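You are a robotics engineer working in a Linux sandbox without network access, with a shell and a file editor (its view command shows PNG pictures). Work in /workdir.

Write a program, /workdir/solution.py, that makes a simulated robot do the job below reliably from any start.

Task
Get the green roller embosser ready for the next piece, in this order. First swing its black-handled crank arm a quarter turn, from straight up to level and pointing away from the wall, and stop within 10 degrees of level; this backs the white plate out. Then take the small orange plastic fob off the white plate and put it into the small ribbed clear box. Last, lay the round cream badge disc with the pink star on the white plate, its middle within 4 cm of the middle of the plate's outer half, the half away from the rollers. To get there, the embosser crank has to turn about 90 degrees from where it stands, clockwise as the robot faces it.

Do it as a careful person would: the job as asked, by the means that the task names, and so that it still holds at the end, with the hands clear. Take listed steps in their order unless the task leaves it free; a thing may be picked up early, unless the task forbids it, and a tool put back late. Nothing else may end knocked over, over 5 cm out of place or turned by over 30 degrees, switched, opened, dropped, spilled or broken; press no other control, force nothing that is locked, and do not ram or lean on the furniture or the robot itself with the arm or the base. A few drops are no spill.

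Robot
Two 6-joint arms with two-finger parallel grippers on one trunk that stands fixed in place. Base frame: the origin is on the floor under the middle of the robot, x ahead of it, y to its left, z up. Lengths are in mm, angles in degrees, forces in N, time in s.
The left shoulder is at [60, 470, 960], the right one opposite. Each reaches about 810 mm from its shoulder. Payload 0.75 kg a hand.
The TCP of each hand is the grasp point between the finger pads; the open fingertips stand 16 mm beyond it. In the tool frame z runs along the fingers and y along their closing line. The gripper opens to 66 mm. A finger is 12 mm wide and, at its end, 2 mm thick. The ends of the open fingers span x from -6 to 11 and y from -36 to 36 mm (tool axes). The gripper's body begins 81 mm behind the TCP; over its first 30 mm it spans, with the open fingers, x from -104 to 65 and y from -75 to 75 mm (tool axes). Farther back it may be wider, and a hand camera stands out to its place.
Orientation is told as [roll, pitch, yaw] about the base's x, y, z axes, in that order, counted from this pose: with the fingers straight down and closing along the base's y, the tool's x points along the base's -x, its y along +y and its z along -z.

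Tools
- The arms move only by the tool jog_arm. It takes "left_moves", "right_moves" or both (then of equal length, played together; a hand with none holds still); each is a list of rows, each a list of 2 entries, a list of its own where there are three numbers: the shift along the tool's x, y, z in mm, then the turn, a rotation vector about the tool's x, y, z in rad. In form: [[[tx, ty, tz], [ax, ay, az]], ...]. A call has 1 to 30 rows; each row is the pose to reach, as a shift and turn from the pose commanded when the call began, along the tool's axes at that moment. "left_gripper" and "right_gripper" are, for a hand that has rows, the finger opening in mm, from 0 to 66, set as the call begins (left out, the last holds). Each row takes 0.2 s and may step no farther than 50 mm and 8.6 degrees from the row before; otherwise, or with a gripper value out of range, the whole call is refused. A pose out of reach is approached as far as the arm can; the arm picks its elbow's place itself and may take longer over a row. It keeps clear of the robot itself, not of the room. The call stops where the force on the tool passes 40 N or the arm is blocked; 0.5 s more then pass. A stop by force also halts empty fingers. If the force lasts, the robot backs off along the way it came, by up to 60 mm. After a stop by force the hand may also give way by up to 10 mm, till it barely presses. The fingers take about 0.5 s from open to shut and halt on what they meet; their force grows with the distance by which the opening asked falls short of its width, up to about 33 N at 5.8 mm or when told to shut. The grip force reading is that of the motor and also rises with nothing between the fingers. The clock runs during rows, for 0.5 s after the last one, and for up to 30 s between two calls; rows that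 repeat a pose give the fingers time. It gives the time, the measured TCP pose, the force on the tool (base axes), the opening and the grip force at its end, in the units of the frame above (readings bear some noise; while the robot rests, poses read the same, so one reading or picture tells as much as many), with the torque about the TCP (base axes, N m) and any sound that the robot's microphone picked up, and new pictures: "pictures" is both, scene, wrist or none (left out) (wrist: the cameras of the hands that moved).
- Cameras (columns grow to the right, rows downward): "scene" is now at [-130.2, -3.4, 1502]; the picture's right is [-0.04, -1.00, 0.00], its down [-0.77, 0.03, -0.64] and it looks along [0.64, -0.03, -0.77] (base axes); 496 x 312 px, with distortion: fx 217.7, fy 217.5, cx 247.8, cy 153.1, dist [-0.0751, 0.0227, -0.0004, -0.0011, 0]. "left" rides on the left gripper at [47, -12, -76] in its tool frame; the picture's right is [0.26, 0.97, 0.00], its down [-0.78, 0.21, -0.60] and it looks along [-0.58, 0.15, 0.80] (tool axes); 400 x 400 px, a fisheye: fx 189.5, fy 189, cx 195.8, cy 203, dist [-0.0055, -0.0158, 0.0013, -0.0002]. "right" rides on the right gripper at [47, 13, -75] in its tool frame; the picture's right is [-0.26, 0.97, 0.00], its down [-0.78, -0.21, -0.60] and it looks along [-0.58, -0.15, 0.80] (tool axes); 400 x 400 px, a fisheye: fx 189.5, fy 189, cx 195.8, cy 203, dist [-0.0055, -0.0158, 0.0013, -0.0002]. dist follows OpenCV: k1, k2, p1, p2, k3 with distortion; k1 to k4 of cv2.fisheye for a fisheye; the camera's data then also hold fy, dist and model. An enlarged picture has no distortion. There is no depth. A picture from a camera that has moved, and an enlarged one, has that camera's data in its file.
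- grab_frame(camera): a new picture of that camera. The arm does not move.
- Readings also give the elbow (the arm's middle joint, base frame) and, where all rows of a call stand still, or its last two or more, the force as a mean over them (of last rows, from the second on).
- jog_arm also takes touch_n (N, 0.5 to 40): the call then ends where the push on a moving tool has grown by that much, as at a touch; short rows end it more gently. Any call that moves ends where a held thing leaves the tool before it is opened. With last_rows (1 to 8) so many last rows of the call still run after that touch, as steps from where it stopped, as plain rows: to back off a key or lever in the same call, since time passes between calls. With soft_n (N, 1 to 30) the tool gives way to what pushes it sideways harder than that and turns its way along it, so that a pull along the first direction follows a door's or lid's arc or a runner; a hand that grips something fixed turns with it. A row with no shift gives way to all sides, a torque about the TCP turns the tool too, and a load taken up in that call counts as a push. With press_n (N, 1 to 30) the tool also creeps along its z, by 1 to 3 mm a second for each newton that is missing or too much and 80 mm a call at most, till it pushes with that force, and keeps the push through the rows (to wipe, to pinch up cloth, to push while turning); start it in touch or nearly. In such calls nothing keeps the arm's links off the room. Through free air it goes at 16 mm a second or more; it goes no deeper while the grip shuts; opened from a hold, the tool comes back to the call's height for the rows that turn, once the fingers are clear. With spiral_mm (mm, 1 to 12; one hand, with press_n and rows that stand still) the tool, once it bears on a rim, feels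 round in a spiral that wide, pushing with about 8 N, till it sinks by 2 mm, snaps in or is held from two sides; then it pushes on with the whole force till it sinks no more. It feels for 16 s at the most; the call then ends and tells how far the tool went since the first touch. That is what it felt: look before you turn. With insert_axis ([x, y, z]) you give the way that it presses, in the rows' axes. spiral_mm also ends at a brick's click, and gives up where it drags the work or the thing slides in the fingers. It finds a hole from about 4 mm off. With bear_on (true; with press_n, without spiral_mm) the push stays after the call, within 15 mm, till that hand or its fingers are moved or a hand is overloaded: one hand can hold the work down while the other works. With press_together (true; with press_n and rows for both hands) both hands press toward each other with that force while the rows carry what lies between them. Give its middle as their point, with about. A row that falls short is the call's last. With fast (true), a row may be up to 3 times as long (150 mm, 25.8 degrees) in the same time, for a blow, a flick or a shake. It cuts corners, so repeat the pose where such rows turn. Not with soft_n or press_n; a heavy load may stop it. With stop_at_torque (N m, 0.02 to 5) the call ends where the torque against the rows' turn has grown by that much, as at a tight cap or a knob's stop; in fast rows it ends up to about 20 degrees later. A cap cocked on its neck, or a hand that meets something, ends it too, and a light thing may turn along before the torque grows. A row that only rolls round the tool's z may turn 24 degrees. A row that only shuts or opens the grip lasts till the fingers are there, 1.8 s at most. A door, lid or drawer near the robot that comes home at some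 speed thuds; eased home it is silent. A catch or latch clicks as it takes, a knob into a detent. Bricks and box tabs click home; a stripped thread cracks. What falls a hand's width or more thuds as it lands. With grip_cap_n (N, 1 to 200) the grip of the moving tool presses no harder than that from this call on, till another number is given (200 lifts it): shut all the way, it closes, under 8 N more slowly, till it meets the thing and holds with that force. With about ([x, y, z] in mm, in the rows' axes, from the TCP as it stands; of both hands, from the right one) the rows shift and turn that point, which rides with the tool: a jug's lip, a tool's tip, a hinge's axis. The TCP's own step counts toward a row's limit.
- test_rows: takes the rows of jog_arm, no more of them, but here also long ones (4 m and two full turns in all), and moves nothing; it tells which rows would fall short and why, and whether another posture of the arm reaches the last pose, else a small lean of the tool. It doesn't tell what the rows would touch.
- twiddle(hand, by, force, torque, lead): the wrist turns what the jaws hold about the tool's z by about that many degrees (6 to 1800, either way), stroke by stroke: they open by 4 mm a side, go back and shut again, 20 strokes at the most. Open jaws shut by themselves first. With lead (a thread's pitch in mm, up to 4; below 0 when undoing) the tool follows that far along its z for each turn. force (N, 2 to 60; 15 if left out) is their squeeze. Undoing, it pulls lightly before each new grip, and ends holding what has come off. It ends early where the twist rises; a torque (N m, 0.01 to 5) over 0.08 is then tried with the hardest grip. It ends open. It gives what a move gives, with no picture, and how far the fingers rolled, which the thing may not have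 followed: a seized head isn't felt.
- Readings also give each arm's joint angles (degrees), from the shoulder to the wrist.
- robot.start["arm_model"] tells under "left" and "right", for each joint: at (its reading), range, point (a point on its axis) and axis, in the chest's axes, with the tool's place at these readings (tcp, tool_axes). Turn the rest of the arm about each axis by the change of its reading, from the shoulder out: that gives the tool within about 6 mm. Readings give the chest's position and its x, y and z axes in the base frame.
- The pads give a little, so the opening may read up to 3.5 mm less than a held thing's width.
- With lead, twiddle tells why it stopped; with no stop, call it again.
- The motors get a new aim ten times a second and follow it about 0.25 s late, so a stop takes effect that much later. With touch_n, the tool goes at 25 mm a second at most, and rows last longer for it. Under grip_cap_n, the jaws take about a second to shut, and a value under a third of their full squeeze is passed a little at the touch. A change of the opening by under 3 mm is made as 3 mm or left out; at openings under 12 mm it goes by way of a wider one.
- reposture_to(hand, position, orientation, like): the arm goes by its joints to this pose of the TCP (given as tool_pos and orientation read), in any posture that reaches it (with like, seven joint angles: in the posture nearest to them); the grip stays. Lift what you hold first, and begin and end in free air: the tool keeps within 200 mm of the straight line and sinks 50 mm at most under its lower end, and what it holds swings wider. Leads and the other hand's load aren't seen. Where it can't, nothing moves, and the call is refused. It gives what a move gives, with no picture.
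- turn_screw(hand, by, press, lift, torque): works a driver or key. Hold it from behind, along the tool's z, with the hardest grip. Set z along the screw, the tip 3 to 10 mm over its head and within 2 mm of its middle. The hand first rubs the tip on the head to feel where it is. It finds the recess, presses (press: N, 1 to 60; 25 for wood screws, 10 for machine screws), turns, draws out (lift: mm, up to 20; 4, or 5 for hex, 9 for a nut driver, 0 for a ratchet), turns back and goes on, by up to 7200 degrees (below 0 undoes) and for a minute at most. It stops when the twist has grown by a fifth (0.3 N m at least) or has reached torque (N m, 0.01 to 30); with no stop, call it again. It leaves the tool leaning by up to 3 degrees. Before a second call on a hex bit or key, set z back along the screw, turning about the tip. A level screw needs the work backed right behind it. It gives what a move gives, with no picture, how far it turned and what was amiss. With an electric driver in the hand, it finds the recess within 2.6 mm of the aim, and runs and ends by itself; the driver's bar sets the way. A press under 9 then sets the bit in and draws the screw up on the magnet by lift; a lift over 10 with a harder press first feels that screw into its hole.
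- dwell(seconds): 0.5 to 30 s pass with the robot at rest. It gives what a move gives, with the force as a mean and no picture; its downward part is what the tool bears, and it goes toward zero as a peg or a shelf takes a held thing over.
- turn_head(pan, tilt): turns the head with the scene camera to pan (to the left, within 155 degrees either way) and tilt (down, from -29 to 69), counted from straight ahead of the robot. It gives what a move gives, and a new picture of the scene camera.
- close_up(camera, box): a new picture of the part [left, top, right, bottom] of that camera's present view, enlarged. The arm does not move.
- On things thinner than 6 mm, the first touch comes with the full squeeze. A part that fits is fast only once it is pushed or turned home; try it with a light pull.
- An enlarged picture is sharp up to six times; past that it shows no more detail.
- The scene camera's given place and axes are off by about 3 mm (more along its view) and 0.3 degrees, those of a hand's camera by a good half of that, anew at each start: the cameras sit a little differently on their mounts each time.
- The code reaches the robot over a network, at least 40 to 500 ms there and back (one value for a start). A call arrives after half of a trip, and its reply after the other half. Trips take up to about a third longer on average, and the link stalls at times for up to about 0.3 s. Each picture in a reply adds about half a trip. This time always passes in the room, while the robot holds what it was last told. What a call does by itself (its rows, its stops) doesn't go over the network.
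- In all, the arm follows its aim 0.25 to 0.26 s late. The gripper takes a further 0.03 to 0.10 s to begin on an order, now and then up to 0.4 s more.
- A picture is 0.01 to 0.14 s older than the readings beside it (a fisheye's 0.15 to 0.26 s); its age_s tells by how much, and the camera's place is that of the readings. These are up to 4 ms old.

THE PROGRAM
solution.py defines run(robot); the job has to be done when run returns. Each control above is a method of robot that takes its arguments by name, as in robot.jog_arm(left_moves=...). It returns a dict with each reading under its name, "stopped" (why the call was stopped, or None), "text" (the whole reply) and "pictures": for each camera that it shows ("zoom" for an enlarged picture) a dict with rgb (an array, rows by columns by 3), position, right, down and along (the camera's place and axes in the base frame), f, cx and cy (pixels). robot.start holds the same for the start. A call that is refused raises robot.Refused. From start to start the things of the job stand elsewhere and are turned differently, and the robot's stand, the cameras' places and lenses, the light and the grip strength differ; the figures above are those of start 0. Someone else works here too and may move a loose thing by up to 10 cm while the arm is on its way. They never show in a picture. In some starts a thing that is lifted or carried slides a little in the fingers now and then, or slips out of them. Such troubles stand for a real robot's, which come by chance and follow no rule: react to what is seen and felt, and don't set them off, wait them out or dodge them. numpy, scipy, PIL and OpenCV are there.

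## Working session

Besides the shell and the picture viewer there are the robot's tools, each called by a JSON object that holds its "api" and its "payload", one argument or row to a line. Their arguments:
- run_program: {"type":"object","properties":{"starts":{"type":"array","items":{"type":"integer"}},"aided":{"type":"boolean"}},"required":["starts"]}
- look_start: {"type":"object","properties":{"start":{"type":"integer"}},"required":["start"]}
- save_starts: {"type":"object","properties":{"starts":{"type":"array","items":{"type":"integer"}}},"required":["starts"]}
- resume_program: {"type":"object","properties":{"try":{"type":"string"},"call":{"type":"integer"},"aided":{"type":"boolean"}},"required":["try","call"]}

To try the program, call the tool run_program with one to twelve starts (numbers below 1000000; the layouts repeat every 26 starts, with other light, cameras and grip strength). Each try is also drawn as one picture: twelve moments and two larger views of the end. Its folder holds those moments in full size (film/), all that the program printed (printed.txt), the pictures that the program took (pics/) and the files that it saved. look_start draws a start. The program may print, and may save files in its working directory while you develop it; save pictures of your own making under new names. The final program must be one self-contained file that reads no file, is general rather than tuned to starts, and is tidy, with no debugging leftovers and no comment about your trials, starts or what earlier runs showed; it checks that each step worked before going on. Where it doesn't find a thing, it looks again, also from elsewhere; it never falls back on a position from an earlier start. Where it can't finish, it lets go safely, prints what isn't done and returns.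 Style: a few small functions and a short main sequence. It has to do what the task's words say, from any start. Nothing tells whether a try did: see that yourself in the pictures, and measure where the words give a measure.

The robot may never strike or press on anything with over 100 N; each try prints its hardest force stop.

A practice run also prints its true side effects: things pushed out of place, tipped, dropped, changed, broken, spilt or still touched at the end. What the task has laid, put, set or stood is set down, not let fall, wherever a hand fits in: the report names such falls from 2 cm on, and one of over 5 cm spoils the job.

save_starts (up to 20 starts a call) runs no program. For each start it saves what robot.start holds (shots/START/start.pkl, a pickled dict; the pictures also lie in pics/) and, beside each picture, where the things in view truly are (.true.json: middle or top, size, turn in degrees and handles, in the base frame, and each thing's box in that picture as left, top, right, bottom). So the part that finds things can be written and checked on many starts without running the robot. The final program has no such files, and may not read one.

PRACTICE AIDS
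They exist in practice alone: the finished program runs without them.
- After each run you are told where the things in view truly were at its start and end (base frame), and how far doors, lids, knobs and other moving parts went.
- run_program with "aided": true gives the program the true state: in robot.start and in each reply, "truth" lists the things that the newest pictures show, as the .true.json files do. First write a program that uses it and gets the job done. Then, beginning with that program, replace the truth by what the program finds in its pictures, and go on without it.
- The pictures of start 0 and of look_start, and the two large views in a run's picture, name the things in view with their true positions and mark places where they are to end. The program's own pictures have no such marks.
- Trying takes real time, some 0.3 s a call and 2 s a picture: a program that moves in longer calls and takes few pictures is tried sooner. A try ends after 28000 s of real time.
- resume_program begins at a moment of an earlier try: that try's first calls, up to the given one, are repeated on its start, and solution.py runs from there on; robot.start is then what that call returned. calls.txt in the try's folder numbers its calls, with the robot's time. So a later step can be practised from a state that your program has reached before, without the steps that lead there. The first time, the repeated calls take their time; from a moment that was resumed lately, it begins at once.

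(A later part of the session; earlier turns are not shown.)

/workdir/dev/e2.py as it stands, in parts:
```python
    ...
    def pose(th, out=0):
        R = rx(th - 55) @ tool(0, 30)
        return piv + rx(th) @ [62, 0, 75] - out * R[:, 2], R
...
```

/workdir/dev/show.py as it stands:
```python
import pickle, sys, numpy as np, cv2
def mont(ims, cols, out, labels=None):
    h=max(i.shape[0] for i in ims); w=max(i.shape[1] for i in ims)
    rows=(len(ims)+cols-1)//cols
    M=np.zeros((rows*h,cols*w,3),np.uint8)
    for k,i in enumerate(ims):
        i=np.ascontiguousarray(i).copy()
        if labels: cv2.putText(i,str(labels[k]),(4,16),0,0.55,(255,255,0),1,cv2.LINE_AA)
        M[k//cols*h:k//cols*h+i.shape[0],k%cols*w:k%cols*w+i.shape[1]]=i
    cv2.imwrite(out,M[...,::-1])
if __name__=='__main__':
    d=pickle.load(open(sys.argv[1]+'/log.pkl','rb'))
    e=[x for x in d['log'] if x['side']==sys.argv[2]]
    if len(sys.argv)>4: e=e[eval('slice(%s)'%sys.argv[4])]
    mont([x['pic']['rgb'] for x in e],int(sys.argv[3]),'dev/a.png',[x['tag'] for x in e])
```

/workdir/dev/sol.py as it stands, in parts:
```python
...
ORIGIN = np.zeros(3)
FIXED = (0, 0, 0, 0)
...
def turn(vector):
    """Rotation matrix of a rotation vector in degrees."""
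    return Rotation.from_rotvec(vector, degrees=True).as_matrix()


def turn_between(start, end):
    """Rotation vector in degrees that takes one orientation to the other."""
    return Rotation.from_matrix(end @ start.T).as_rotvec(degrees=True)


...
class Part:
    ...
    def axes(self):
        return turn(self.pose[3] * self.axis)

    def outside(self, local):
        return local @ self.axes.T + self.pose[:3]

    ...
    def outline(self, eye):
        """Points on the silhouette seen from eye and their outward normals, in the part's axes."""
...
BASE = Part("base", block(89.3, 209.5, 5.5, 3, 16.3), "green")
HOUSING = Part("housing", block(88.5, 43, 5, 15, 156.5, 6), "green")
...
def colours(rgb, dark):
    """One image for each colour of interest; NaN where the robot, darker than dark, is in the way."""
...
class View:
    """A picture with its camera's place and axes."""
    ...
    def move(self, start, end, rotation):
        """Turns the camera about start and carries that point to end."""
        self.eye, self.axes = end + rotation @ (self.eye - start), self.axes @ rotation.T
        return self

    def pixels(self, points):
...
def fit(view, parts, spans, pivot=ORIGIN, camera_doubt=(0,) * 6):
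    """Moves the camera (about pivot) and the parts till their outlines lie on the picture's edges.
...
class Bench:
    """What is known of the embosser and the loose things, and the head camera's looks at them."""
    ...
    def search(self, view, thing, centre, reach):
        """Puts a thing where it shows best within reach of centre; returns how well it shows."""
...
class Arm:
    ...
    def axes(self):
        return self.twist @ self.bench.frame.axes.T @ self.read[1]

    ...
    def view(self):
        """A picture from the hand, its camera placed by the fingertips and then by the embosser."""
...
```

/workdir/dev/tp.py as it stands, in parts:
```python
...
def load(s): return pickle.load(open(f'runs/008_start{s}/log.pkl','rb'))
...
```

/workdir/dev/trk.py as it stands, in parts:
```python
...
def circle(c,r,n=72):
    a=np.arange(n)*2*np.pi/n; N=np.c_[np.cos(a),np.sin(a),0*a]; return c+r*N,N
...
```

{"api": "run_program", "payload": {
  "starts": [0,5,6],
  "aided": true
}}

```text
start 0: the program crashed; ended at 6 s after 6 calls; force stops 0; side effects: none; picture: runs/009_start0/film.png
truly, at the start (base frame, mm): embosser crank middle [501.0, 250.0, 977.0], turned to 180.0 degrees (shut 0.0, open 720.0); prepaid fob middle [370.0, 145.0, 835.0], turned -90.0 degrees; ribbed clear box middle [440.0, -25.0, 825.0], turned -90.0 degrees; printed badge front middle [280.0, -20.0, 802.0], turned -90.0 degrees; embosser platen top top [370.0, 195.0, 831.0], turned 0.0 degrees; embosser roller middle [370.0, 250.0, 853.0], turned to 143.2 degrees (shut 0.0, open 360.0); embosser platen middle [370.0, 195.0, 826.0], slid to 55.0 (shut 0.0, open 220.0)
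truly, at the end (base frame, mm): embosser crank middle [501.0, 250.0, 977.0], turned to 180.0 degrees (shut 0.0, open 720.0); prepaid fob middle [370.0, 145.0, 835.0], turned -90.0 degrees; ribbed clear box middle [440.0, -25.0, 825.0], turned -90.0 degrees; printed badge front middle [280.0, -20.0, 802.0], turned -90.0 degrees; embosser platen top top [370.0, 195.0, 831.0], turned 0.0 degrees; embosser roller middle [370.0, 250.0, 853.0], turned to 143.2 degrees (shut 0.0, open 360.0); glitter shaker middle [553.0, 584.0, 1278.0], turned 0.0 degrees; embosser platen middle [370.0, 195.0, 826.0], slid to 55.0 (shut 0.0, open 220.0); glitter shaker middle [598.0, 584.0, 1278.0], turned 3.0 degrees; taped case of key rings middle [570.0, 655.0, 1310.0], turned 0.0 degrees; glitter shaker middle [641.0, 584.0, 1278.0], turned 13.0 degrees
truly, parts that move: embosser crank turns from 0 (shut) to 720 (open) degrees: 180 at the start, 180 to 180 on the way, 180 at the end; embosser roller turns from 0 (shut) to 360 (open) degrees: 143.2 at the start, 143.2 to 143.2 on the way, 143.2 at the end; embosser platen slides from 0 (shut) to 220 (open) mm: 55 at the start, 55 to 55 on the way, 55 at the end
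Traceback (most recent call last):
  File "solution.py", line 808, in run
    try: _run(_Rob(robot))
         ~~~~^^^^^^^^^^^^^
  File "solution.py", line 739, in run
    bench.survey()
    ~~~~~~~~~~~~^^
  File "solution.py", line 781, in new
    try: r = old(*a, **k)
             ~~~^^^^^^^^^
  File "solution.py", line 391, in survey
    raise Trouble("the head camera does not see the crank")
<run_path>.Trouble: the head camera does not see the crank

start 5: the program ran to its end; ended at 802 s after 499 calls; force stops 0; side effects: orange fob is still touched; orange fob was dropped, not set down; picture: runs/009_start5/film.png
truly, at the start (base frame, mm): embosser crank middle [501.0, 350.0, 977.0], turned to 180.0 degrees (shut 0.0, open 720.0); prepaid fob middle [370.0, 245.0, 835.0], turned -90.0 degrees; ribbed clear box middle [440.0, 75.0, 825.0], turned -90.0 degrees; printed badge front middle [280.0, 80.0, 802.0], turned -90.0 degrees; embosser platen top top [370.0, 295.0, 831.0], turned 0.0 degrees; embosser platen middle [370.0, 295.0, 826.0], slid to 55.0 (shut 0.0, open 220.0)
truly, at the end (base frame, mm): embosser crank middle [501.0, 298.0, 918.0], turned to 82.1 degrees (shut 0.0, open 720.0); prepaid fob middle [151.0, 381.0, 854.0], turned 69.0 degrees; ribbed clear box middle [440.0, 75.0, 825.0], turned -90.0 degrees; printed badge front middle [280.0, 80.0, 802.0], turned -90.0 degrees; embosser platen top top [370.0, 265.0, 831.0], turned 0.0 degrees; embosser platen middle [370.0, 265.0, 826.0], slid to 25.1 (shut 0.0, open 220.0); glitter shaker middle [510.0, 684.0, 1278.0], turned 8.0 degrees; glitter shaker middle [553.0, 684.0, 1278.0], turned 0.0 degrees
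truly, parts that move: embosser crank turns from 0 (shut) to 720 (open) degrees: 180 at the start, 76.2 to 180.6 on the way, 82.1 at the end; embosser platen slides from 0 (shut) to 220 (open) mm: 55 at the start, 23.3 to 55.2 on the way, 25.1 at the end; embosser roller turns from 0 (shut) to 360 (open) degrees: 70.5 at the start, 60.6 to 70.5 on the way, 64.8 at the end; laminator power switch turns from -24 (shut) to 24 (open) degrees: -24 at the start, -24 to -24 on the way, -24 at the end
the hand finds no surface
Not done: turn the crank level; put the fob into the box; lay the badge on the plate

start 6: the program crashed; ended at 6 s after 6 calls; force stops 0; side effects: none; picture: runs/009_start6/film.png
truly, at the start (base frame, mm): embosser crank middle [501.0, 200.0, 977.0], turned to 180.0 degrees (shut 0.0, open 720.0); prepaid fob middle [370.0, 95.0, 835.0], turned -90.0 degrees; ribbed clear box middle [440.0, -75.0, 825.0], turned -90.0 degrees; printed badge front middle [280.0, -70.0, 802.0], turned -90.0 degrees; embosser platen top top [370.0, 145.0, 831.0], turned 0.0 degrees; glitter shaker middle [510.0, 534.0, 1278.0], turned 8.0 degrees; glitter shaker middle [553.0, 534.0, 1278.0], turned 0.0 degrees; glitter shaker middle [598.0, 534.0, 1278.0], turned 3.0 degrees; taped case of key rings middle [570.0, 605.0, 1310.0], turned 0.0 degrees; glitter shaker middle [641.0, 534.0, 1278.0], turned 13.0 degrees; embosser roller middle [370.0, 200.0, 853.0], turned to 143.2 degrees (shut 0.0, open 360.0); glitter shaker middle [699.0, 532.0, 1278.0], turned 12.0 degrees
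truly, at the end (base frame, mm): embosser crank middle [501.0, 200.0, 977.0], turned to 180.0 degrees (shut 0.0, open 720.0); prepaid fob middle [370.0, 95.0, 835.0], turned -90.0 degrees; ribbed clear box middle [440.0, -75.0, 825.0], turned -90.0 degrees; printed badge front middle [280.0, -70.0, 802.0], turned -90.0 degrees; embosser platen top top [370.0, 145.0, 831.0], turned 0.0 degrees; embosser roller middle [370.0, 200.0, 853.0], turned to 143.2 degrees (shut 0.0, open 360.0); taped case of key rings middle [570.0, 605.0, 1310.0], turned 0.0 degrees; embosser platen middle [370.0, 145.0, 826.0], slid to 55.0 (shut 0.0, open 220.0)
truly, parts that move: embosser crank turns from 0 (shut) to 720 (open) degrees: 180 at the start, 180 to 180 on the way, 180 at the end; embosser roller turns from 0 (shut) to 360 (open) degrees: 143.2 at the start, 143.2 to 143.2 on the way, 143.2 at the end; embosser platen slides from 0 (shut) to 220 (open) mm: 55 at the start, 55 to 55 on the way, 55 at the end
Traceback (most recent call last):
  File "solution.py", line 808, in run
    try: _run(_Rob(robot))
         ~~~~^^^^^^^^^^^^^
  File "solution.py", line 739, in run
    bench.survey()
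    ~~~~~~~~~~~~^^
  File "solution.py", line 781, in new
    try: r = old(*a, **k)
             ~~~^^^^^^^^^
  File "solution.py", line 391, in survey
    raise Trouble("the head camera does not see the crank")
<run_path>.Trouble: the head camera does not see the crank
```

```bash
cd /workdir; ls runs/009_start5; head -c 9000 runs/009_start5/log.txt | cut -c1-230; grep -c . runs/009_start5/log.txt; grep -n "SURVEY\|!!\|HOMED" runs/009_start5/log.txt | cut -c1-260 | head -30
```

```text
calls.txt
film
film.png
log.txt
pics
printed.txt
solution.py
views.pkl
  #1 t2 l tip[ 281.3  379.1 1143.1] lag[ 1.3 -0.9 -1.9] rot[ 0.1  0.7 -0. ] w66.0 f[ 9.4 -5.2 11.4] g0.0 s467
  #2 t3 r tip[ 279.2 -380.9 1142.5] lag[-0.8 -0.9 -2.5] rot[-0.3  0.5  0.1] w66.0 f[ -6.4  -3.3 -10.3] g0.0 s465
#6 SURVEY frame[370.7 346.4 794.6  -0.2] crank -1.0 plate -55.2 fob[  -0.4 -105.1   31.     0.5]0.99 box[  71.4 -274.5    0.     0.4]0.91 badge[ -89.9 -270.5    0.    -3.1]0.94  TRUE crank 0.0 pre[   0. -105.   35.]y-90t0 rib[  70
OVERVIEW
  #7 t12 l tip[ -40.4 -119.   253.3] lag[-0.4  1.   3.3] rot[-0.3 -0.4  0.2] w66.0 f[ 3.  -1.3  8.1] g0.0 s441
SWING_CRANK
  #9 t16 l tip[118.8  38.  249.9] lag[-3.2 -0.2 -2.8] rot[-0.3  0.6 -0.3] w66.0 f[-12.8  -2.3  -6.1] g0.1 s428
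  #10 LOOK crank handle[ 90.   0. 125.   2.] sc0.90 tip[128.6  41.4 257.9] shift[ 4.1 -3.2  4.6] twist[-1.4 -0.6  0.9] TRUE crank 0.0 pre[   0. -105.   35.]y-90t0 rib[  70. -275.   25.]y-90t0 pri[ -90. -270.    2.]y-90t0
  #11 t19 l tip[140.1  18.4 233.1] lag[0.1 2.1 3.6] rot[-0.3 -0.4  0.1] w66.0 f[2.9 1.4 7.4] g0.0 s421
  #12 LOOK crank handle[ 90.   0. 125.   2.] sc0.90 tip[140.   19.4 232. ] shift[ 4.1 -2.2  3.5] twist[-1.4 -0.5  1. ] TRUE crank 0.0 pre[   0. -105.   35.]y-90t0 rib[  70. -275.   25.]y-90t0 pri[ -90. -270.    2.]y-90t0
  #13 t21 l tip[146.    2.9 208.8] lag[-0.4  0.9  2.9] rot[-0.2 -0.2  0. ] w66.0 f[0.4 2.1 4.4] g0.0 s419
  #14 LOOK crank handle[ 90.   0. 125.   3.] sc0.92 tip[146.1   1.6 207.4] shift[ 4.2 -3.5  2.1] twist[-1.1 -0.5  1.2] TRUE crank 0.0 pre[   0. -105.   35.]y-90t0 rib[  70. -275.   25.]y-90t0 pri[ -90. -270.    2.]y-90t0
  #15 t23 l tip[154.5  -8.2 190.2] lag[-1.7  1.3 -0.1] rot[-0.1  0.4  0.2] w66.0 f[-7.2  2.1  2. ] g0.1 s419
  #16 t24 l tip[155.2  -9.  191.5] lag[-2.3  0.9 -1.8] rot[-0.2  0.4  0.3] w66.0 f[-14.8   1.9  -4.6] g0.1 s420
  #17 t26 l tip[155.3 -10.3 191.5] lag[-2.1 -0.3 -1.8] rot[-0.3  0.6  0. ] w21.0 f[-8.3  1.1 -0.2] g24.7 s422
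  #18 t30 l tip[159.9 -52.5 170. ] lag[4.5 1.8 5.3] rot[-0.4 -1.3 -0. ] w19.2 f[-3.3  6.5  0.1] g25.2 s470
  #19 t31 l tip[159.1 -52.8 168.9] lag[-0.8 -0.3 -1.1] rot[ 0.   0.3 -0.1] w66.0 f[-2.4  1.1  1.8] g0.1 s470
  #20 t33 l tip[149.5 -56.3 236.6] lag[  1.1   0.4 -17.5] rot[0.9 1.7 0.1] w66.0 f[-1.7  2.5 -9.5] g0.1 s502
  #21 LOOK crank handle[ 90.    0.  125.   46.6] sc0.94 tip[143.6 -59.3 230.9] shift[-1.7 -6.5 -3.6] twist[-0.   1.3 -0.1] TRUE crank 46.6 pre[   0. -119.   35.]y-90t0 rib[  70. -275.   25.]y-90t0 pri[ -90. -270.    2.]y-90t0
SWING_CRANK
  #22 t36 l tip[123.1 -19.4 222.9] lag[ 1.1 -0.4 -7.3] rot[ 0.1  1.2 -0.4] w66.0 f[15.5 -0.7  4.8] g0.1 s413
  #23 LOOK crank handle[ 90.    0.  125.   48.4] sc0.90 tip[128.6 -13.4 229.2] shift[ 3.8 -0.5  2.6] twist[-1.6 -0.3  0.9] TRUE crank 46.6 pre[   0. -119.   35.]y-90t0 rib[  70. -275.   25.]y-90t0 pri[ -90. -270.    2.]y-90t0
  #24 t38 l tip[136.1 -37.8 211.7] lag[ 0.4 -0.1  2.3] rot[-0.3 -0.3  0.1] w66.0 f[-3.9 -0.6  0.6] g0.1 s410
  #25 LOOK crank handle[ 90.   0. 125.  48.] sc0.92 tip[136.2 -38.  210.5] shift[ 3.9 -0.6  1.5] twist[-1.4 -0.1  1.1] TRUE crank 46.6 pre[   0. -119.   35.]y-90t0 rib[  70. -275.   25.]y-90t0 pri[ -90. -270.    2.]y-90t0
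  #26 t40 l tip[142.5 -46.7 179.8] lag[-3.5  2.4 -2.9] rot[-0.1  0.6  0. ] w66.0 f[-14.6   3.5  -2.6] g0.1 s411
  #27 LOOK crank handle[ 90.    0.  125.   46.8] sc0.92 tip[142.7 -45.7 179.8] shift[4.  0.4 1.4] twist[-1.4  0.2  1.4] TRUE crank 46.6 pre[   0. -119.   35.]y-90t0 rib[  70. -275.   25.]y-90t0 pri[ -90. -270.    2.]y-90t0
  #28 t42 l tip[155.1 -59.6 169.4] lag[-4.3  1.9 -3.1] rot[-0.1  1.   0.1] w66.0 f[-13.6   3.8  -0.6] g0.1 s417
  #29 t44 l tip[155.9 -60.  170.2] lag[-4.2  1.1 -2.4] rot[-0.2  0.8  0.1] w66.0 f[-14.3   3.2  -1.6] g0.1 s418
  #30 t46 l tip[156.2 -60.4 169.7] lag[-3.9  0.7 -2.9] rot[-0.2  0.8 -0.1] w21.5 f[-14.3   3.1   0. ] g25.0 s418
  #31 t49 l tip[161.4 -71.  121.6] lag[5.3 3.6 5.4] rot[-0.3 -1.3  0. ] w21.5 f[-3.7  7.4  0.1] g25.1 s461
  #32 t50 l tip[159.4 -72.4 119.7] lag[-2.  -1.5 -1.9] rot[ 0.1  0.5 -0.1] w65.8 f[-3.1  1.6  1.1] g0.0 s461
  #33 t53 l tip[148.7 -74.6 185.7] lag[  0.1   1.7 -19.2] rot[1.1 1.6 0.1] w65.8 f[-1.6  1.9 -8.5] g0.1 s485
  #34 LOOK crank handle[ 90.    0.  125.   90.3] sc0.91 tip[141.9 -79.1 183.1] shift[-2.8 -4.2 -1.2] twist[-1.2  1.3  0.3] TRUE crank 91.5 pre[   0. -133.   35.]y-90t0 rib[  70. -275.   25.]y-90t0 pri[ -90. -270.    2.]y-90t0
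  #35 t57 l tip[-89.3  32.7 344. ] lag[ 1.5 -0.6 -6.4] rot[ 0.3  0.9 -0. ] w65.8 f[ 1.  -2.1 -6.5] g0.0 s463
  #36 t59 l tip[-89.2  32.7 344.5] lag[ 1.6 -0.6 -5.9] rot[ 0.3  0.8 -0. ] w65.8 f[ 0.2 -1.2 -8.5] g0.1 s464
#37 SURVEY frame[370.7 346.4 794.6  -0.2] crank 91.9 plate -83.1 fob[  -0.4 -133.1   31.     0.3]0.99 box[  71.4 -274.5    0.     0.4]0.91 badge[ -89.9 -270.4    0.    -3.1]0.94  TRUE crank 91.5 pre[   0. -133.   35.]y-90t0 rib[  
PICK
  #38 t66 l tip[  -2.8 -130.1  100.5] lag[-2.4  3.  -0.5] rot[0.2 0.3 0.3] w65.8 f[-11.4  10.2  -1.8] g0.0 s427
  #39 LOOK fob[   0.4 -132.9   31.     0. ] sc0.99 tip[  -0.8 -131.4   98.7] shift[-0.8 -5.4 -2.9] twist[-2.3  1.3  0.9] TRUE crank 91.5 pre[   0. -133.   35.]y-90t0 rib[  70. -275.   25.]y-90t0 pri[ -90. -270.    2.]y-90t0
  #40 t69 l tip[   5.  -136.    70.2] lag[ 2.2 -0.2  3.7] rot[-0.3 -0.   0.1] w65.8 f[ 4.2 -1.9  6.2] g0.0 s424
  #41 LOOK fob[  -0.  -133.6   31.     0.2] sc0.94 tip[   4.2 -136.9   69.6] shift[-1.6 -6.2 -3.5] twist[-1.8  0.8  1.2] TRUE crank 91.5 pre[   0. -133.   35.]y-90t0 rib[  70. -275.   25.]y-90t0 pri[ -90. -270.    2.]y-90t0
  #42 t71 l tip[  -0.1 -134.2   47.2] lag[ 2.1 -0.8  3.8] rot[-0.2 -0.6  0.2] w65.8 f[ 3.9 -2.   5.8] g0.1 s414
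  #43 LOOK fob[   0.2 -134.2   31.     0.1] sc0.85 tip[   0.2 -135.    46.4] shift[-1.4 -7.  -4.2] twist[-1.3  1.1  1.3] TRUE crank 91.5 pre[   0. -133.   35.]y-90t0 rib[  70. -275.   25.]y-90t0 pri[ -90. -270.    2.]y-90t0
  HOMED fob cost 1.6 lean 0 heading -90 tip[   0.2 -134.2   31. ]
TOUCH_DOWN
  #44 t73 l tip[  -0.7 -134.6   32.9] lag[ 1.3 -1.2  2.7] rot[-0.1 -0.4  0.1] w65.8 f[0.2 0.  4.1] g0.1 s411
  #45 t74 l tip[  -0.6 -134.3   32.2] lag[ 0.5 -1.2  6.1] rot[-0.1 -0.3 -0.1] w66.0 f[-0.9 -0.1 12.4] g0.4 s410
  #46 LOOK fob[  -0.3 -134.8   31.    -0.1] sc0.83 tip[  -1.2 -134.5   31.9] shift[-2.  -7.2 -4.5] twist[-0.9  0.9  1.4] TRUE crank 91.5 pre[   0. -133.   35.]y-90t0 rib[  70. -275.   25.]y-90t0 pri[ -90. -270.    2.]y-90t0
  #47 t78 l tip[  -2.8 -136.4   31.6] lag[-1.2 -3.1  5.8] rot[-0.3 -0.1  0. ] w29.2 f[-4.5  2.  10.6] g13.6 s410
  #48 t82 l tip[  72.4 -271.8  103.2] lag[ 1.   2.6 -1.8] rot[ 0.2 -0.   0.1] w29.2 f[-19.   21.   -5.3] g13.8 s569
!! look the hand camera does not see the box
!! home_in the hand camera does not see the box
  #50 t85 l tip[   0.2 -136.    59.2] lag[ 0.1 -1.8 -1.8] rot[ 0.4  0.3 -0.2] w29.2 f[ 7.7 -7.5  2.4] g14.0 s409
TOUCH_DOWN
  #51 t88 l tip[   2.2 -134.8   40.6] lag[ 2.1 -2.4  4.8] rot[-0.3 -0.3 -0.1] w29.2 f[ 3.3 -3.4  9.1] g14.1 s402
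  #52 t89 l tip[   2.3 -135.1   40.3] lag[ 4.2 -3.2  8.5] rot[-0.6 -0.7 -0.1] w29.2 f[ 6.2 -7.2 17.2] g14.3 s400
  #53 t91 l tip[   2.3 -135.6   40.5] lag[ 6.4 -4.6 12.7] rot[-1.1 -1.1 -0. ] w29.2 f[ 6.8 -4.9 21.2] g14.4 s399
  #54 t92 l tip[   2.2 -135.8   40.6] lag[ 8.4 -6.3 16.8] rot[-1.6 -1.7 -0. ] w29.2 f[ 8.6 -7.2 25.4] g14.2 s396
  #55 t94 l tip[   2.2 -135.8   40.8] lag[10.4 -7.9 21. ] rot[-1.9 -2.2 -0. ] w29.2 f[ 8.2 -6.6 31.5] g14.2 s394
  #56 t95 l tip[   2.3 -136.2   40.8] lag[12.5 -9.9 25.1] rot[-2.3 -2.7 -0.1] w29.2 f[ 9.3 -7.1 37.1] g14.0 s391
!! touch_down the hand finds no surface
  #57 t100 l tip[-88.9  32.  344.4] lag[ 1.9 -1.3 -6. ] rot[ 0.3  1.  -0.4] w29.2 f[-0.3 -0.8 -9.6] g14.2 s455
  #58 t102 l tip[-89.   31.7 345. ] lag[ 1.8 -1.7 -5.5] rot[ 0.1  1.  -0.2] w66.0 f[ 1.1 -2.  -7.4] g0.0 s456
#59 SURVEY frame[370.7 346.4 794.6  -0.2] crank 106.2 plate -87.0 fob[-199.9   54.2    0.   136.5]0.82 box[  71.4 -274.5    0.     0.4]0.91 badge[ -90.  -270.4    0.    -3. ]0.94  TRUE crank 103.7 pre[-219.   31.   54.]y69t90 rib[
SWING_CRANK
  #60 t111 l tip[123.1 -71.7 172.4] lag[1.1 0.4 4. ] rot[-0.2 -0.2  0.2] w66.0 f[ 3.2 -0.8  8.3] g0.1 s429
  #61 LOOK crank handle[ 90.   0. 125. 105.] sc0.81 tip[121.2 -66.1 165.7] shift[-2.6 -3.2 -3.5] twist[-1.3  0.6  0.7] TRUE crank 103.7 pre[-219.   31.   54.]y70t90 rib[  70. -275.   25.]y-90t0 pri[ -90. -270.    2.]y-90t0
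  #62 t114 l tip[131.6 -72.  131.8] lag[-4.2  0.8 -2.4] rot[ 0.   0.6 -0.2] w66.0 f[-13.9   5.9  -1.6] g0.1 s437
  #63 LOOK crank handle[ 90.    0.  125.  104.7] sc0.82 tip[131.8 -71.5 130.9] shift[-2.4 -2.7 -4.4] twist[-2.   0.5  0.7] TRUE crank 103.7 pre[-219.   31.   54.]y68t90 rib[  70. -275.   25.]y-90t0 pri[ -90. -270.    2.]y-90t0
  #64 t116 l tip[145.7 -73.  117.6] lag[-4.9  0.4 -2.5] rot[ 0.3  0.9 -0.2] w66.0 f[-14.6   6.8   0. ] g0.1 s445
  #65 LOOK crank handle[ 90.    0.  125.  104.3] sc0.89 tip[146.1 -73.  117.6] shift[-2.1 -2.7 -4.4]
537
3:#6 SURVEY frame[370.7 346.4 794.6  -0.2] crank -1.0 plate -55.2 fob[  -0.4 -105.1   31.     0.5]0.99 box[  71.4 -274.5    0.     0.4]0.91 badge[ -89.9 -270.5    0.    -3.1]0.94  TRUE crank 0.0 pre[   0. -105.   35.]y-90t0 rib[  70. -275.   25.]y-90t0 pri[ -9
36:#37 SURVEY frame[370.7 346.4 794.6  -0.2] crank 91.9 plate -83.1 fob[  -0.4 -133.1   31.     0.3]0.99 box[  71.4 -274.5    0.     0.4]0.91 badge[ -89.9 -270.4    0.    -3.1]0.94  TRUE crank 91.5 pre[   0. -133.   35.]y-90t0 rib[  70. -275.   25.]y-90t0 pri[
44:  HOMED fob cost 1.6 lean 0 heading -90 tip[   0.2 -134.2   31. ]
51:!! look the hand camera does not see the box
52:!! home_in the hand camera does not see the box
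61:!! touch_down the hand finds no surface
64:#59 SURVEY frame[370.7 346.4 794.6  -0.2] crank 106.2 plate -87.0 fob[-199.9   54.2    0.   136.5]0.82 box[  71.4 -274.5    0.     0.4]0.91 badge[ -90.  -270.4    0.    -3. ]0.94  TRUE crank 103.7 pre[-219.   31.   54.]y69t90 rib[  70. -275.   25.]y-90t0 pr
123:#114 SURVEY frame[370.7 346.4 794.6  -0.2] crank 101.2 plate -85.6 fob[-200.4   53.7    0.   136.3]0.81 box[  71.4 -274.5    0.     0.4]0.91 badge[ -90.  -270.5    0.    -2.8]0.94  TRUE crank 99.4 pre[-219.   31.   54.]y69t90 rib[  70. -275.   25.]y-90t0 p
182:#169 SURVEY frame[370.7 346.4 794.6  -0.2] crank 101.0 plate -85.6 fob[-200.3   53.6    0.   137.2]0.83 box[  71.4 -274.5    0.     0.4]0.91 badge[ -90.  -270.5    0.    -3.3]0.94  TRUE crank 99.3 pre[-219.   31.   54.]y69t90 rib[  70. -275.   25.]y-90t0 p
241:#224 SURVEY frame[370.7 346.4 794.6  -0.2] crank 101.6 plate -85.7 fob[-202.8   54.5    0.   124.2]0.80 box[  71.3 -274.5    0.     0.3]0.91 badge[ -90.1 -270.4    0.    -3.4]0.94  TRUE crank 99.7 pre[-219.   31.   54.]y69t90 rib[  70. -275.   25.]y-90t0 p
300:#279 SURVEY frame[370.7 346.4 794.6  -0.2] crank 100.4 plate -85.4 fob[-200.3   53.8    0.   137.3]0.80 box[  71.4 -274.5    0.     0.4]0.91 badge[ -90.  -270.4    0.    -2.6]0.94  TRUE crank 98.7 pre[-219.   31.   54.]y69t90 rib[  70. -275.   25.]y-90t0 p
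359:#334 SURVEY frame[370.7 346.4 794.6  -0.2] crank 101.4 plate -85.8 fob[-200.3   54.     0.   137.4]0.81 box[  71.4 -274.5    0.     0.4]0.91 badge[ -90.  -270.5    0.    -2.8]0.94  TRUE crank 99.7 pre[-219.   31.   54.]y69t90 rib[  70. -275.   25.]y-90t0 p
418:#389 SURVEY frame[370.7 346.4 794.6  -0.2] crank 100.8 plate -85.6 fob[-200.5   53.6    0.   137.8]0.83 box[  71.4 -274.6    0.     0.4]0.91 badge[ -90.  -270.5    0.    -3.2]0.94  TRUE crank 99.0 pre[-219.   31.   54.]y69t90 rib[  70. -275.   25.]y-90t0 p
477:#444 SURVEY frame[370.7 346.4 794.6  -0.2] crank 100.3 plate -85.4 fob[-200.4   53.7    0.   137.5]0.81 box[  71.4 -274.6    0.     0.4]0.91 badge[ -90.  -270.4    0.    -3.2]0.94  TRUE crank 98.6 pre[-219.   31.   54.]y69t90 rib[  70. -275.   25.]y-90t0 p
536:#499 SURVEY frame[370.7 346.4 794.6  -0.2] crank 99.4 plate -85.3 fob[-200.7   53.6    0.   137. ]0.81 box[  71.3 -274.6    0.     0.4]0.90 badge[ -90.1 -270.5    0.    -3.1]0.94  TRUE crank 97.9 pre[-219.   31.   54.]y69t90 rib[  70. -275.   25.]y-90t0 pr
```

View /workdir/runs/009_start5/film.png

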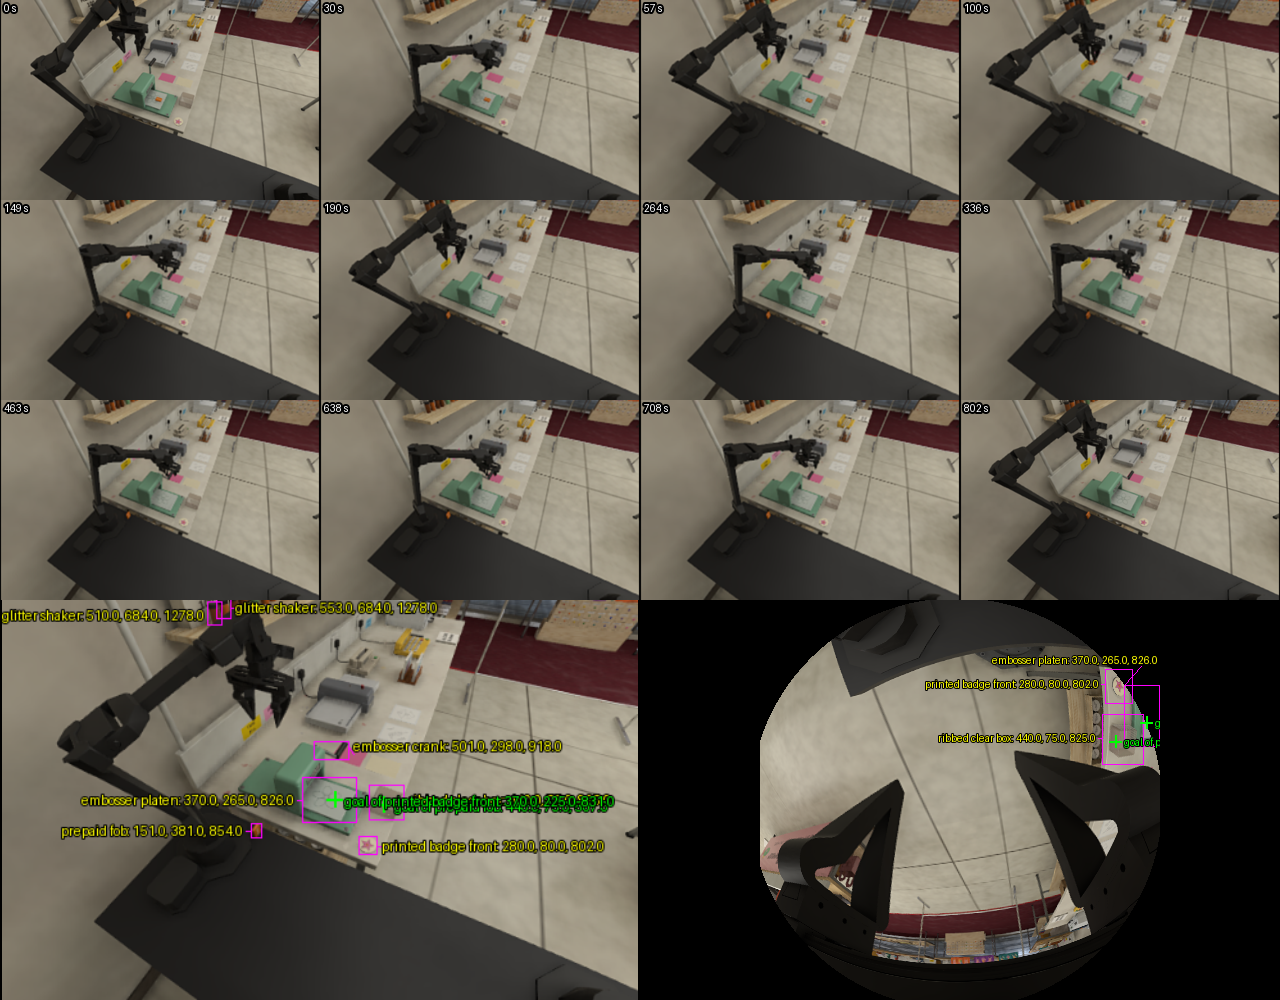

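```bash
cd /workdir; ls runs/009_start5/pics | head -50 | tr '\n' ' '; sed -n 36,60p runs/009_start5/calls.txt | cut -c1-150; cat > dev/pm.py <<'E'
import sys,glob,cv2,os
from show import mont
run=sys.argv[1]; ims=[];lab=[]
fs=sorted(glob.glob(run+'/pics/*.png'))
for k in sys.argv[3:]:
    for f in fs:
        if int(os.path.basename(f).split('_')[0])==int(k): ims.append(cv2.imread(f)[...,::-1]); lab.append(os.path.basename(f))
mont(ims,int(sys.argv[2]),'dev/a.png',lab)
E
sed -n 66,122p runs/009_start5/log.txt | cut -c1-150 | head -36
```

```text
000_left.json 000_left.png 000_right.json 000_right.png 000_scene.json 000_scene.png 003_scene.json 003_scene.png 004_scene.json 004_scene.png 005_zoom.json 005_zoom.png 006_zoom.json 006_zoom.png 009_left.json 009_left.png 011_left.json 011_left.png 014_left.json 014_left.png 016_left.json 016_left.png 025_left.json 025_left.png 028_left.json 028_left.png 030_left.json 030_left.png 032_left.json 032_left.png 041_left.json 041_left.png 045_zoom.json 045_zoom.png 048_left.json 048_left.png 050_left.json 050_left.png 052_left.json 052_left.png 056_left.json 056_left.png 060_left.json 060_left.png 073_zoom.json 073_zoom.png 076_left.json 076_left.png 078_left.json 078_left.png 36 58.9 s jog_arm
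37 59.1 s close_up
38 66.4 s jog_arm
39 66.6 s grab_frame
40 68.7 s jog_arm
41 68.8 s grab_frame
42 70.8 s jog_arm
43 70.9 s grab_frame
44 72.9 s jog_arm
45 74.3 s jog_arm
46 74.5 s grab_frame
47 78.3 s jog_arm
48 81.6 s jog_arm
49 81.8 s grab_frame
50 85.4 s jog_arm
51 87.7 s jog_arm
52 89.2 s jog_arm
53 90.6 s jog_arm
54 92.1 s jog_arm
55 93.6 s jog_arm
56 95.0 s jog_arm
57 100.5 s jog_arm
58 102.5 s jog_arm
59 102.7 s close_up
60 111.2 s jog_arm
  #60 t111 l tip[123.1 -71.7 172.4] lag[1.1 0.4 4. ] rot[-0.2 -0.2  0.2] w66.0 f[ 3.2 -0.8  8.3] g0.1 s429
  #61 LOOK crank handle[ 90.   0. 125. 105.] sc0.81 tip[121.2 -66.1 165.7] shift[-2.6 -3.2 -3.5] twist[-1.3  0.6  0.7] TRUE crank 103.7 pre[-219.   31
  #62 t114 l tip[131.6 -72.  131.8] lag[-4.2  0.8 -2.4] rot[ 0.   0.6 -0.2] w66.0 f[-13.9   5.9  -1.6] g0.1 s437
  #63 LOOK crank handle[ 90.    0.  125.  104.7] sc0.82 tip[131.8 -71.5 130.9] shift[-2.4 -2.7 -4.4] twist[-2.   0.5  0.7] TRUE crank 103.7 pre[-219. 
  #64 t116 l tip[145.7 -73.  117.6] lag[-4.9  0.4 -2.5] rot[ 0.3  0.9 -0.2] w66.0 f[-14.6   6.8   0. ] g0.1 s445
  #65 LOOK crank handle[ 90.    0.  125.  104.3] sc0.89 tip[146.1 -73.  117.6] shift[-2.1 -2.7 -4.4] twist[-1.6  0.6  0.8] TRUE crank 103.7 pre[-219. 
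  #66 t118 l tip[158.6 -74.6 102.5] lag[-2.2 -1.5  1.6] rot[ 0.   0.3 -0.4] w66.0 f[-3.7  0.5  5. ] g0.1 s446
  #67 t119 l tip[157.9 -72.9  98.5] lag[-0.  -1.6  1.7] rot[-0.1  0.1 -0.4] w66.0 f[ 5.4 -3.   6. ] g0.1 s442
  #68 t121 l tip[157.7 -74.   98.1] lag[-0.3 -2.8  1.3] rot[-0.2 -0.  -0.2] w21.5 f[ 3.4 -4.   4.3] g25.1 s442
  #69 t125 l tip[155.6 -78.7 102.3] lag[ -2.1  -0.4 -14.8] rot[ 0.9  1.9 -0.5] w21.2 f[13.9 -6.6 -1.8] g25.0 s431
  #70 t126 l tip[155.6 -78.6 102.3] lag[0.  0.1 0. ] rot[-0.1 -0.   0.2] w66.0 f[-4.   2.1  0.2] g0.0 s431
  #71 t128 l tip[142.9 -74.  168.6] lag[ -2.5  -0.8 -18.8] rot[ 0.8  2.  -0.4] w66.0 f[-1.2 -0.9 -8.8] g0.0 s452
  #72 LOOK crank handle[ 90.    0.  125.   98.4] sc0.91 tip[145.6 -74.7 173.3] shift[ 0.5 -3.4  0.2] twist[-1.6  0.6  0.5] TRUE crank 98.0 pre[-219.  
SWING_CRANK
  #73 t131 l tip[123.6 -74.9 167.6] lag[  1.6  -0.7 -10.9] rot[ 0.4  1.3 -0.1] w66.0 f[14.8 -8.   0.1] g0.0 s446
  #74 LOOK crank handle[ 90.    0.  125.   99.1] sc0.86 tip[120.6 -75.6 164.2] shift[-2.5 -4.1 -3.1] twist[-1.4  0.8  0.6] TRUE crank 98.0 pre[-219.  
  #75 t133 l tip[133.6 -74.7 158.4] lag[-1.6 -1.3  1.7] rot[-0.   0.5 -0.1] w66.0 f[-2.7 -0.2  4. ] g0.0 s444
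  #76 LOOK crank handle[ 90.    0.  125.   97.2] sc0.87 tip[133.4 -74.3 160.6] shift[-2.6 -3.8 -0.9] twist[-1.7  0.7  0.6] TRUE crank 98.0 pre[-219.  
  #77 t135 l tip[146.1 -73.3 127.2] lag[-2.1 -0.3  1.5] rot[-0.2  0.3 -0. ] w66.0 f[-4.6  0.4  4. ] g0.2 s444
  #78 LOOK crank handle[ 90.    0.  125.   98.1] sc0.88 tip[146.8 -72.3 124.8] shift[-1.9 -2.8 -3.3] twist[-1.3  0.7  0.8] TRUE crank 98.0 pre[-219.  
  #79 t137 l tip[153.4 -74.2 102.7] lag[-4.5 -0.2 -2.1] rot[ 0.3  0.6 -0.1] w66.0 f[-13.2   6.1   1.2] g0.0 s445
  #80 t138 l tip[157.3 -74.9 106.3] lag[-3.  -0.8 -2. ] rot[-0.1  0.3 -0. ] w66.0 f[-14.1   7.7  -2.2] g0.0 s448
  #81 t140 l tip[157.5 -75.  106.7] lag[-2.9 -0.9 -1.7] rot[-0.1  0.6 -0. ] w21.5 f[-6.2  1.5  0.8] g25.3 s449
  #82 t144 l tip[156.1 -76.4 102.8] lag[ -1.4   0.4 -14.7] rot[ 1.   1.7 -0.4] w21.2 f[14.4 -6.8  0.1] g24.6 s443
  #83 t145 l tip[155.6 -76.7 102.7] lag[-0.4 -0.2 -0.1] rot[-0.1  0.1 -0.1] w66.0 f[-3.   1.4  1.3] g0.1 s443
  #84 t147 l tip[145.1 -72.3 170.2] lag[ -0.8   1.4 -18.3] rot[1.  1.9 0.5] w66.0 f[ -1.9   2.  -10.3] g0.0 s466
  #85 LOOK crank handle[ 90.    0.  125.   98.2] sc0.91 tip[146.  -74.2 174.4] shift[-1.  -4.7  0.9] twist[-1.3  0.6  0.4] TRUE crank 99.0 pre[-219.  
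SWING_CRANK
  #86 t149 l tip[123.6 -74.4 166.5] lag[  1.6  -0.2 -12.2] rot[0.5 1.6 0.1] w66.0 f[16.6 -8.   3.1] g0.1 s446
  #87 LOOK crank handle[ 90.   0. 125. 100.] sc0.85 tip[122.4 -73.2 162.4] shift[-2.2 -3.5 -3.2] twist[-1.9  0.8  0.4] TRUE crank 99.0 pre[-219.   31.
  #88 t152 l tip[134.4 -76.1 160.3] lag[-0.9 -2.5  3.5] rot[-0.2  0.2 -0.3] w66.0 f[ 1.9 -1.8  6.7] g0.0 s444
  #89 LOOK crank handle[ 90.    0.  125.   98.5] sc0.88 tip[134.  -75.7 162.1] shift[-2.5 -3.1 -1.3] twist[-2.2  0.7  0.4] TRUE crank 99.0 pre[-219.  
  #90 t154 l tip[145.  -73.3 122.4] lag[-2.4 -1.5  0.2] rot[-0.2  0.3 -0.3] w66.0 f[-8.4  3.5  1.9] g0.0 s443
  #91 LOOK crank handle[ 90.    0.  125.   97.8] sc0.89 tip[145.4 -72.9 121.3] shift[-2.1 -2.8 -2.4] twist[-1.7  0.6  0.8] TRUE crank 99.0 pre[-219.  
  #92 t156 l tip[153.2 -72.8 104.3] lag[-5.  -0.  -2.2] rot[0.4 0.7 0.3] w66.0 f[-14.5   6.6   0.2] g0.1 s446
  #93 t157 l tip[157.9 -74.3 107.5] lag[-2.8 -0.1 -1.3] rot[0.2 0.3 0.2] w66.0 f[-15.7   7.8  -2.6] g0.1 s450
```

```bash
cd /workdir; python3 - <<'E'
import cv2,sys; sys.path.insert(0,'dev')
from show import mont
fs=['runs/009_start5/pics/%s.png'%k for k in ('052_left','056_left','060_left')]+['runs/009_start0/pics/006_zoom.png','runs/009_start6/pics/006_zoom.png','runs/009_start5/pics/006_zoom.png']
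mont([cv2.resize(cv2.imread(f)[...,::-1],None,fx=1.25,fy=1.25) for f in fs],3,'dev/a.png',fs)
E
ls runs/009_start5/film; sed -n 10,22p runs/009_start5/calls.txt | head -1; grep -n "truly\|crank" runs/009_start5/printed.txt | head
```

```text
00_0s.png
01_30s.png
02_57s.png
03_100s.png
04_149s.png
05_190s.png
06_264s.png
07_336s.png
08_463s.png
09_638s.png
10_708s.png
11_802s.png
10 16.4 s grab_frame
2:Not done: turn the crank level; put the fob into the box; lay the badge on the plate
```

View /workdir/dev/a.png

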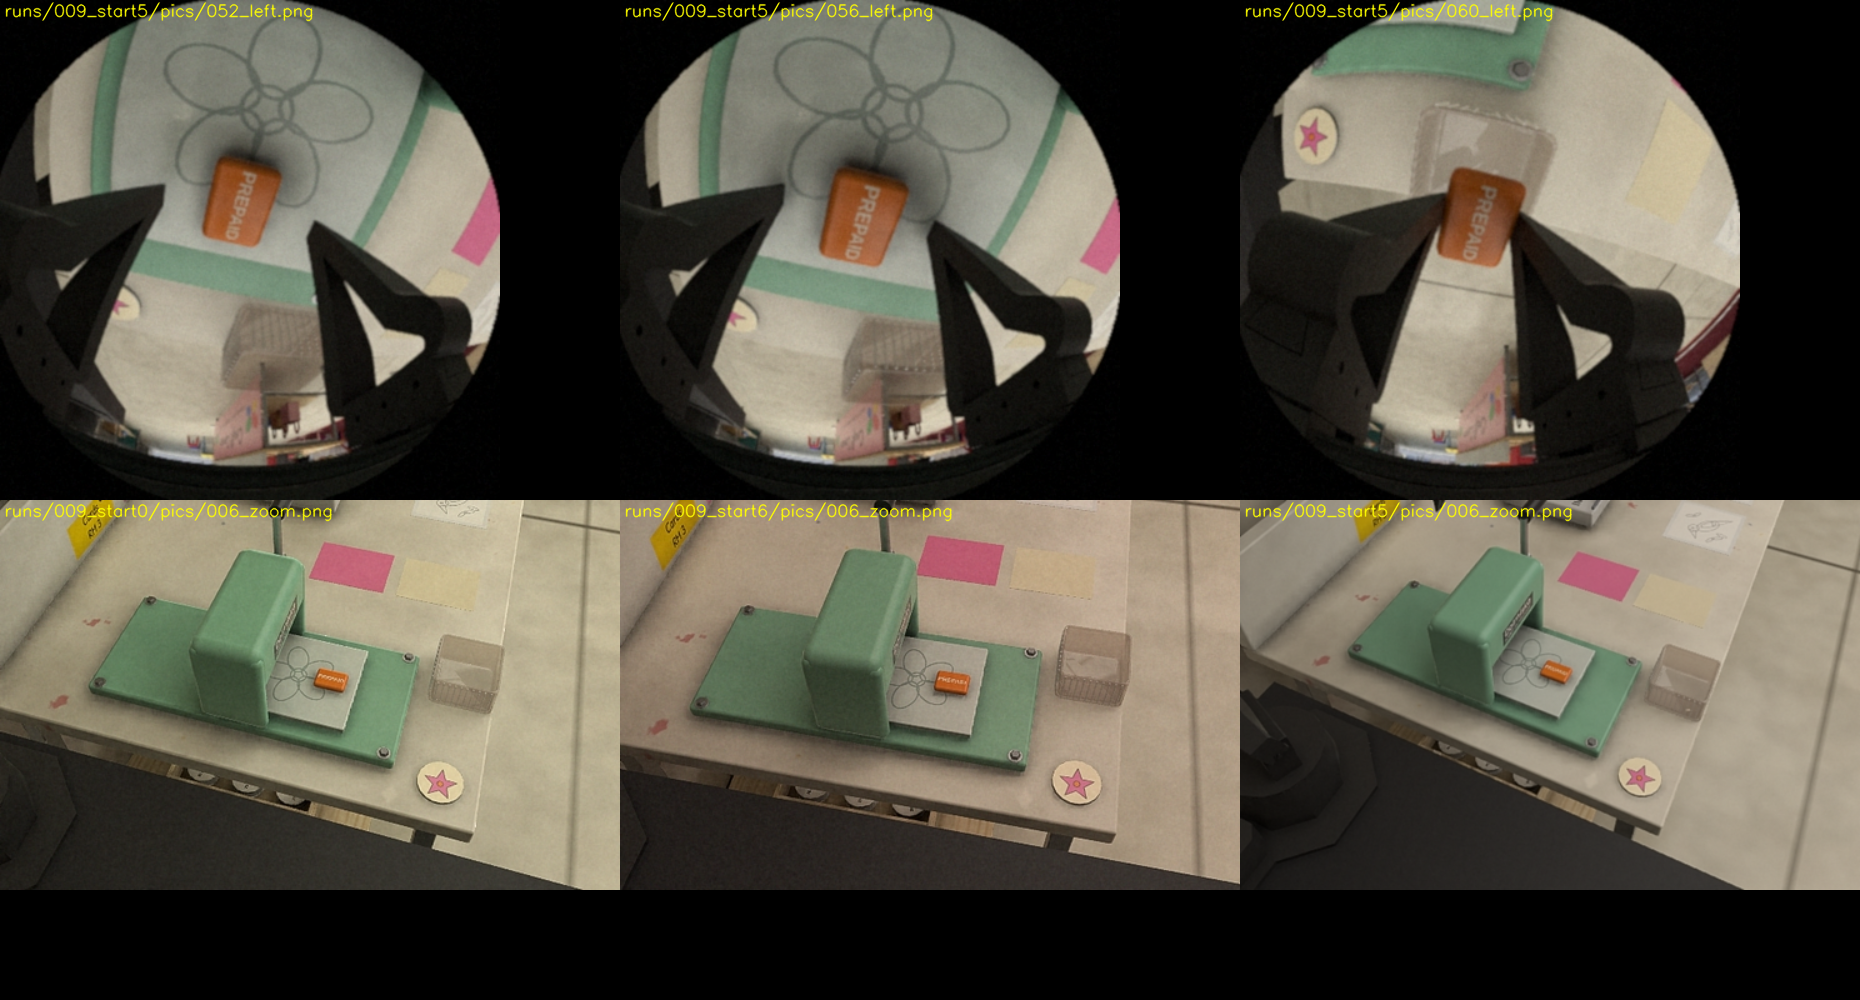

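```bash
cd /workdir; cat runs/009_start5/pics/060_left.json | head -c 700; echo; cat > dev/off.py <<'E'
import sys,json,pickle,cv2; sys.path.insert(0,'dev')
from sol import *
import sol, geo
from show import mont
np.set_printoptions(precision=1,suppress=True,linewidth=170)
def loadpic(f):
    p=json.load(open(f+'.json')); p['rgb']=cv2.imread(f+'.png')[...,::-1].copy(); return p
def overlay(view,parts,S=2):
    im=geo.up(view.lens,S)
    for p in parts:
        l,o=p.outline(view.eye)
        for u in view.pixels(p.outside(l)):
            if np.abs(u).max()<2000: cv2.circle(im,tuple(np.round((u+.5)*S-.5).astype(int).tolist()),1,(255,0,0),-1)
    return im
E
python3 - <<'E'
import sys; sys.path.insert(0,'/workdir/dev')
from off import *
p=loadpic('runs/009_start5/pics/060_left'); b=Bench(None); b.frame.pose=np.array([370.7,346.4,794.6,-0.2]); b.plate.pose[1]=-83.1; b.box.pose=np.array([71.4,-274.5,0,.4]); b.box.seen=True
tip=np.array([72.4,-271.8,103.2]); sh=np.array([-2,-7.2,-4.5]); v=View(p,0.3).move(b.frame.pose[:3],ORIGIN,b.frame.axes.T).move(tip-sh,tip,turn([-0.9,0.9,1.4]))
ims=[overlay(v,[BASE,b.plate,b.box])]
s,t,shares=fit(v,{BASE:FIXED,HOUSING:FIXED,b.plate:(0,.1,0,0)},(16,12,8,4,2),tip,np.repeat([3,1],3)*2.5); print(s,turn_between(np.eye(3),t),shares.values())
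ims.append(overlay(v,[BASE,b.plate,b.box])); print(b.search(v,b.box,b.box.pose,32),b.box.pose)
g=np.clip((v.colours['dim']+190)*2.55,0,255); im=np.dstack([np.nan_to_num(g)]*3).astype(np.uint8); im[np.isnan(g)]=(0,0,160); ims.append(cv2.resize(im,None,fx=2,fy=2))
mont([i[:500] for i in ims],3,'dev/a.png')
E
```

```text
{"position": [431.5, 124.8, 993.4], "right": [0.9716, 0.2358, 0.0199], "down": [0.1801, -0.7916, 0.5839], "along": [0.1534, -0.5637, -0.8115], "f": 189.5, "cx": 195.8, "cy": 203.0, "fy": 189.0, "dist": [-0.0055, -0.0158, 0.0013, -0.0002], "model": "fisheye", "age_s": 0.201}
[ 2.8 -0.5  5.6] [-0.5  1.2 -1.6] dict_values([np.float64(0.2236842105263158), np.float64(0.0), np.float64(0.22784810126582278)])
0.41290623 [  69.4 -276.5    0.     0. ]
```

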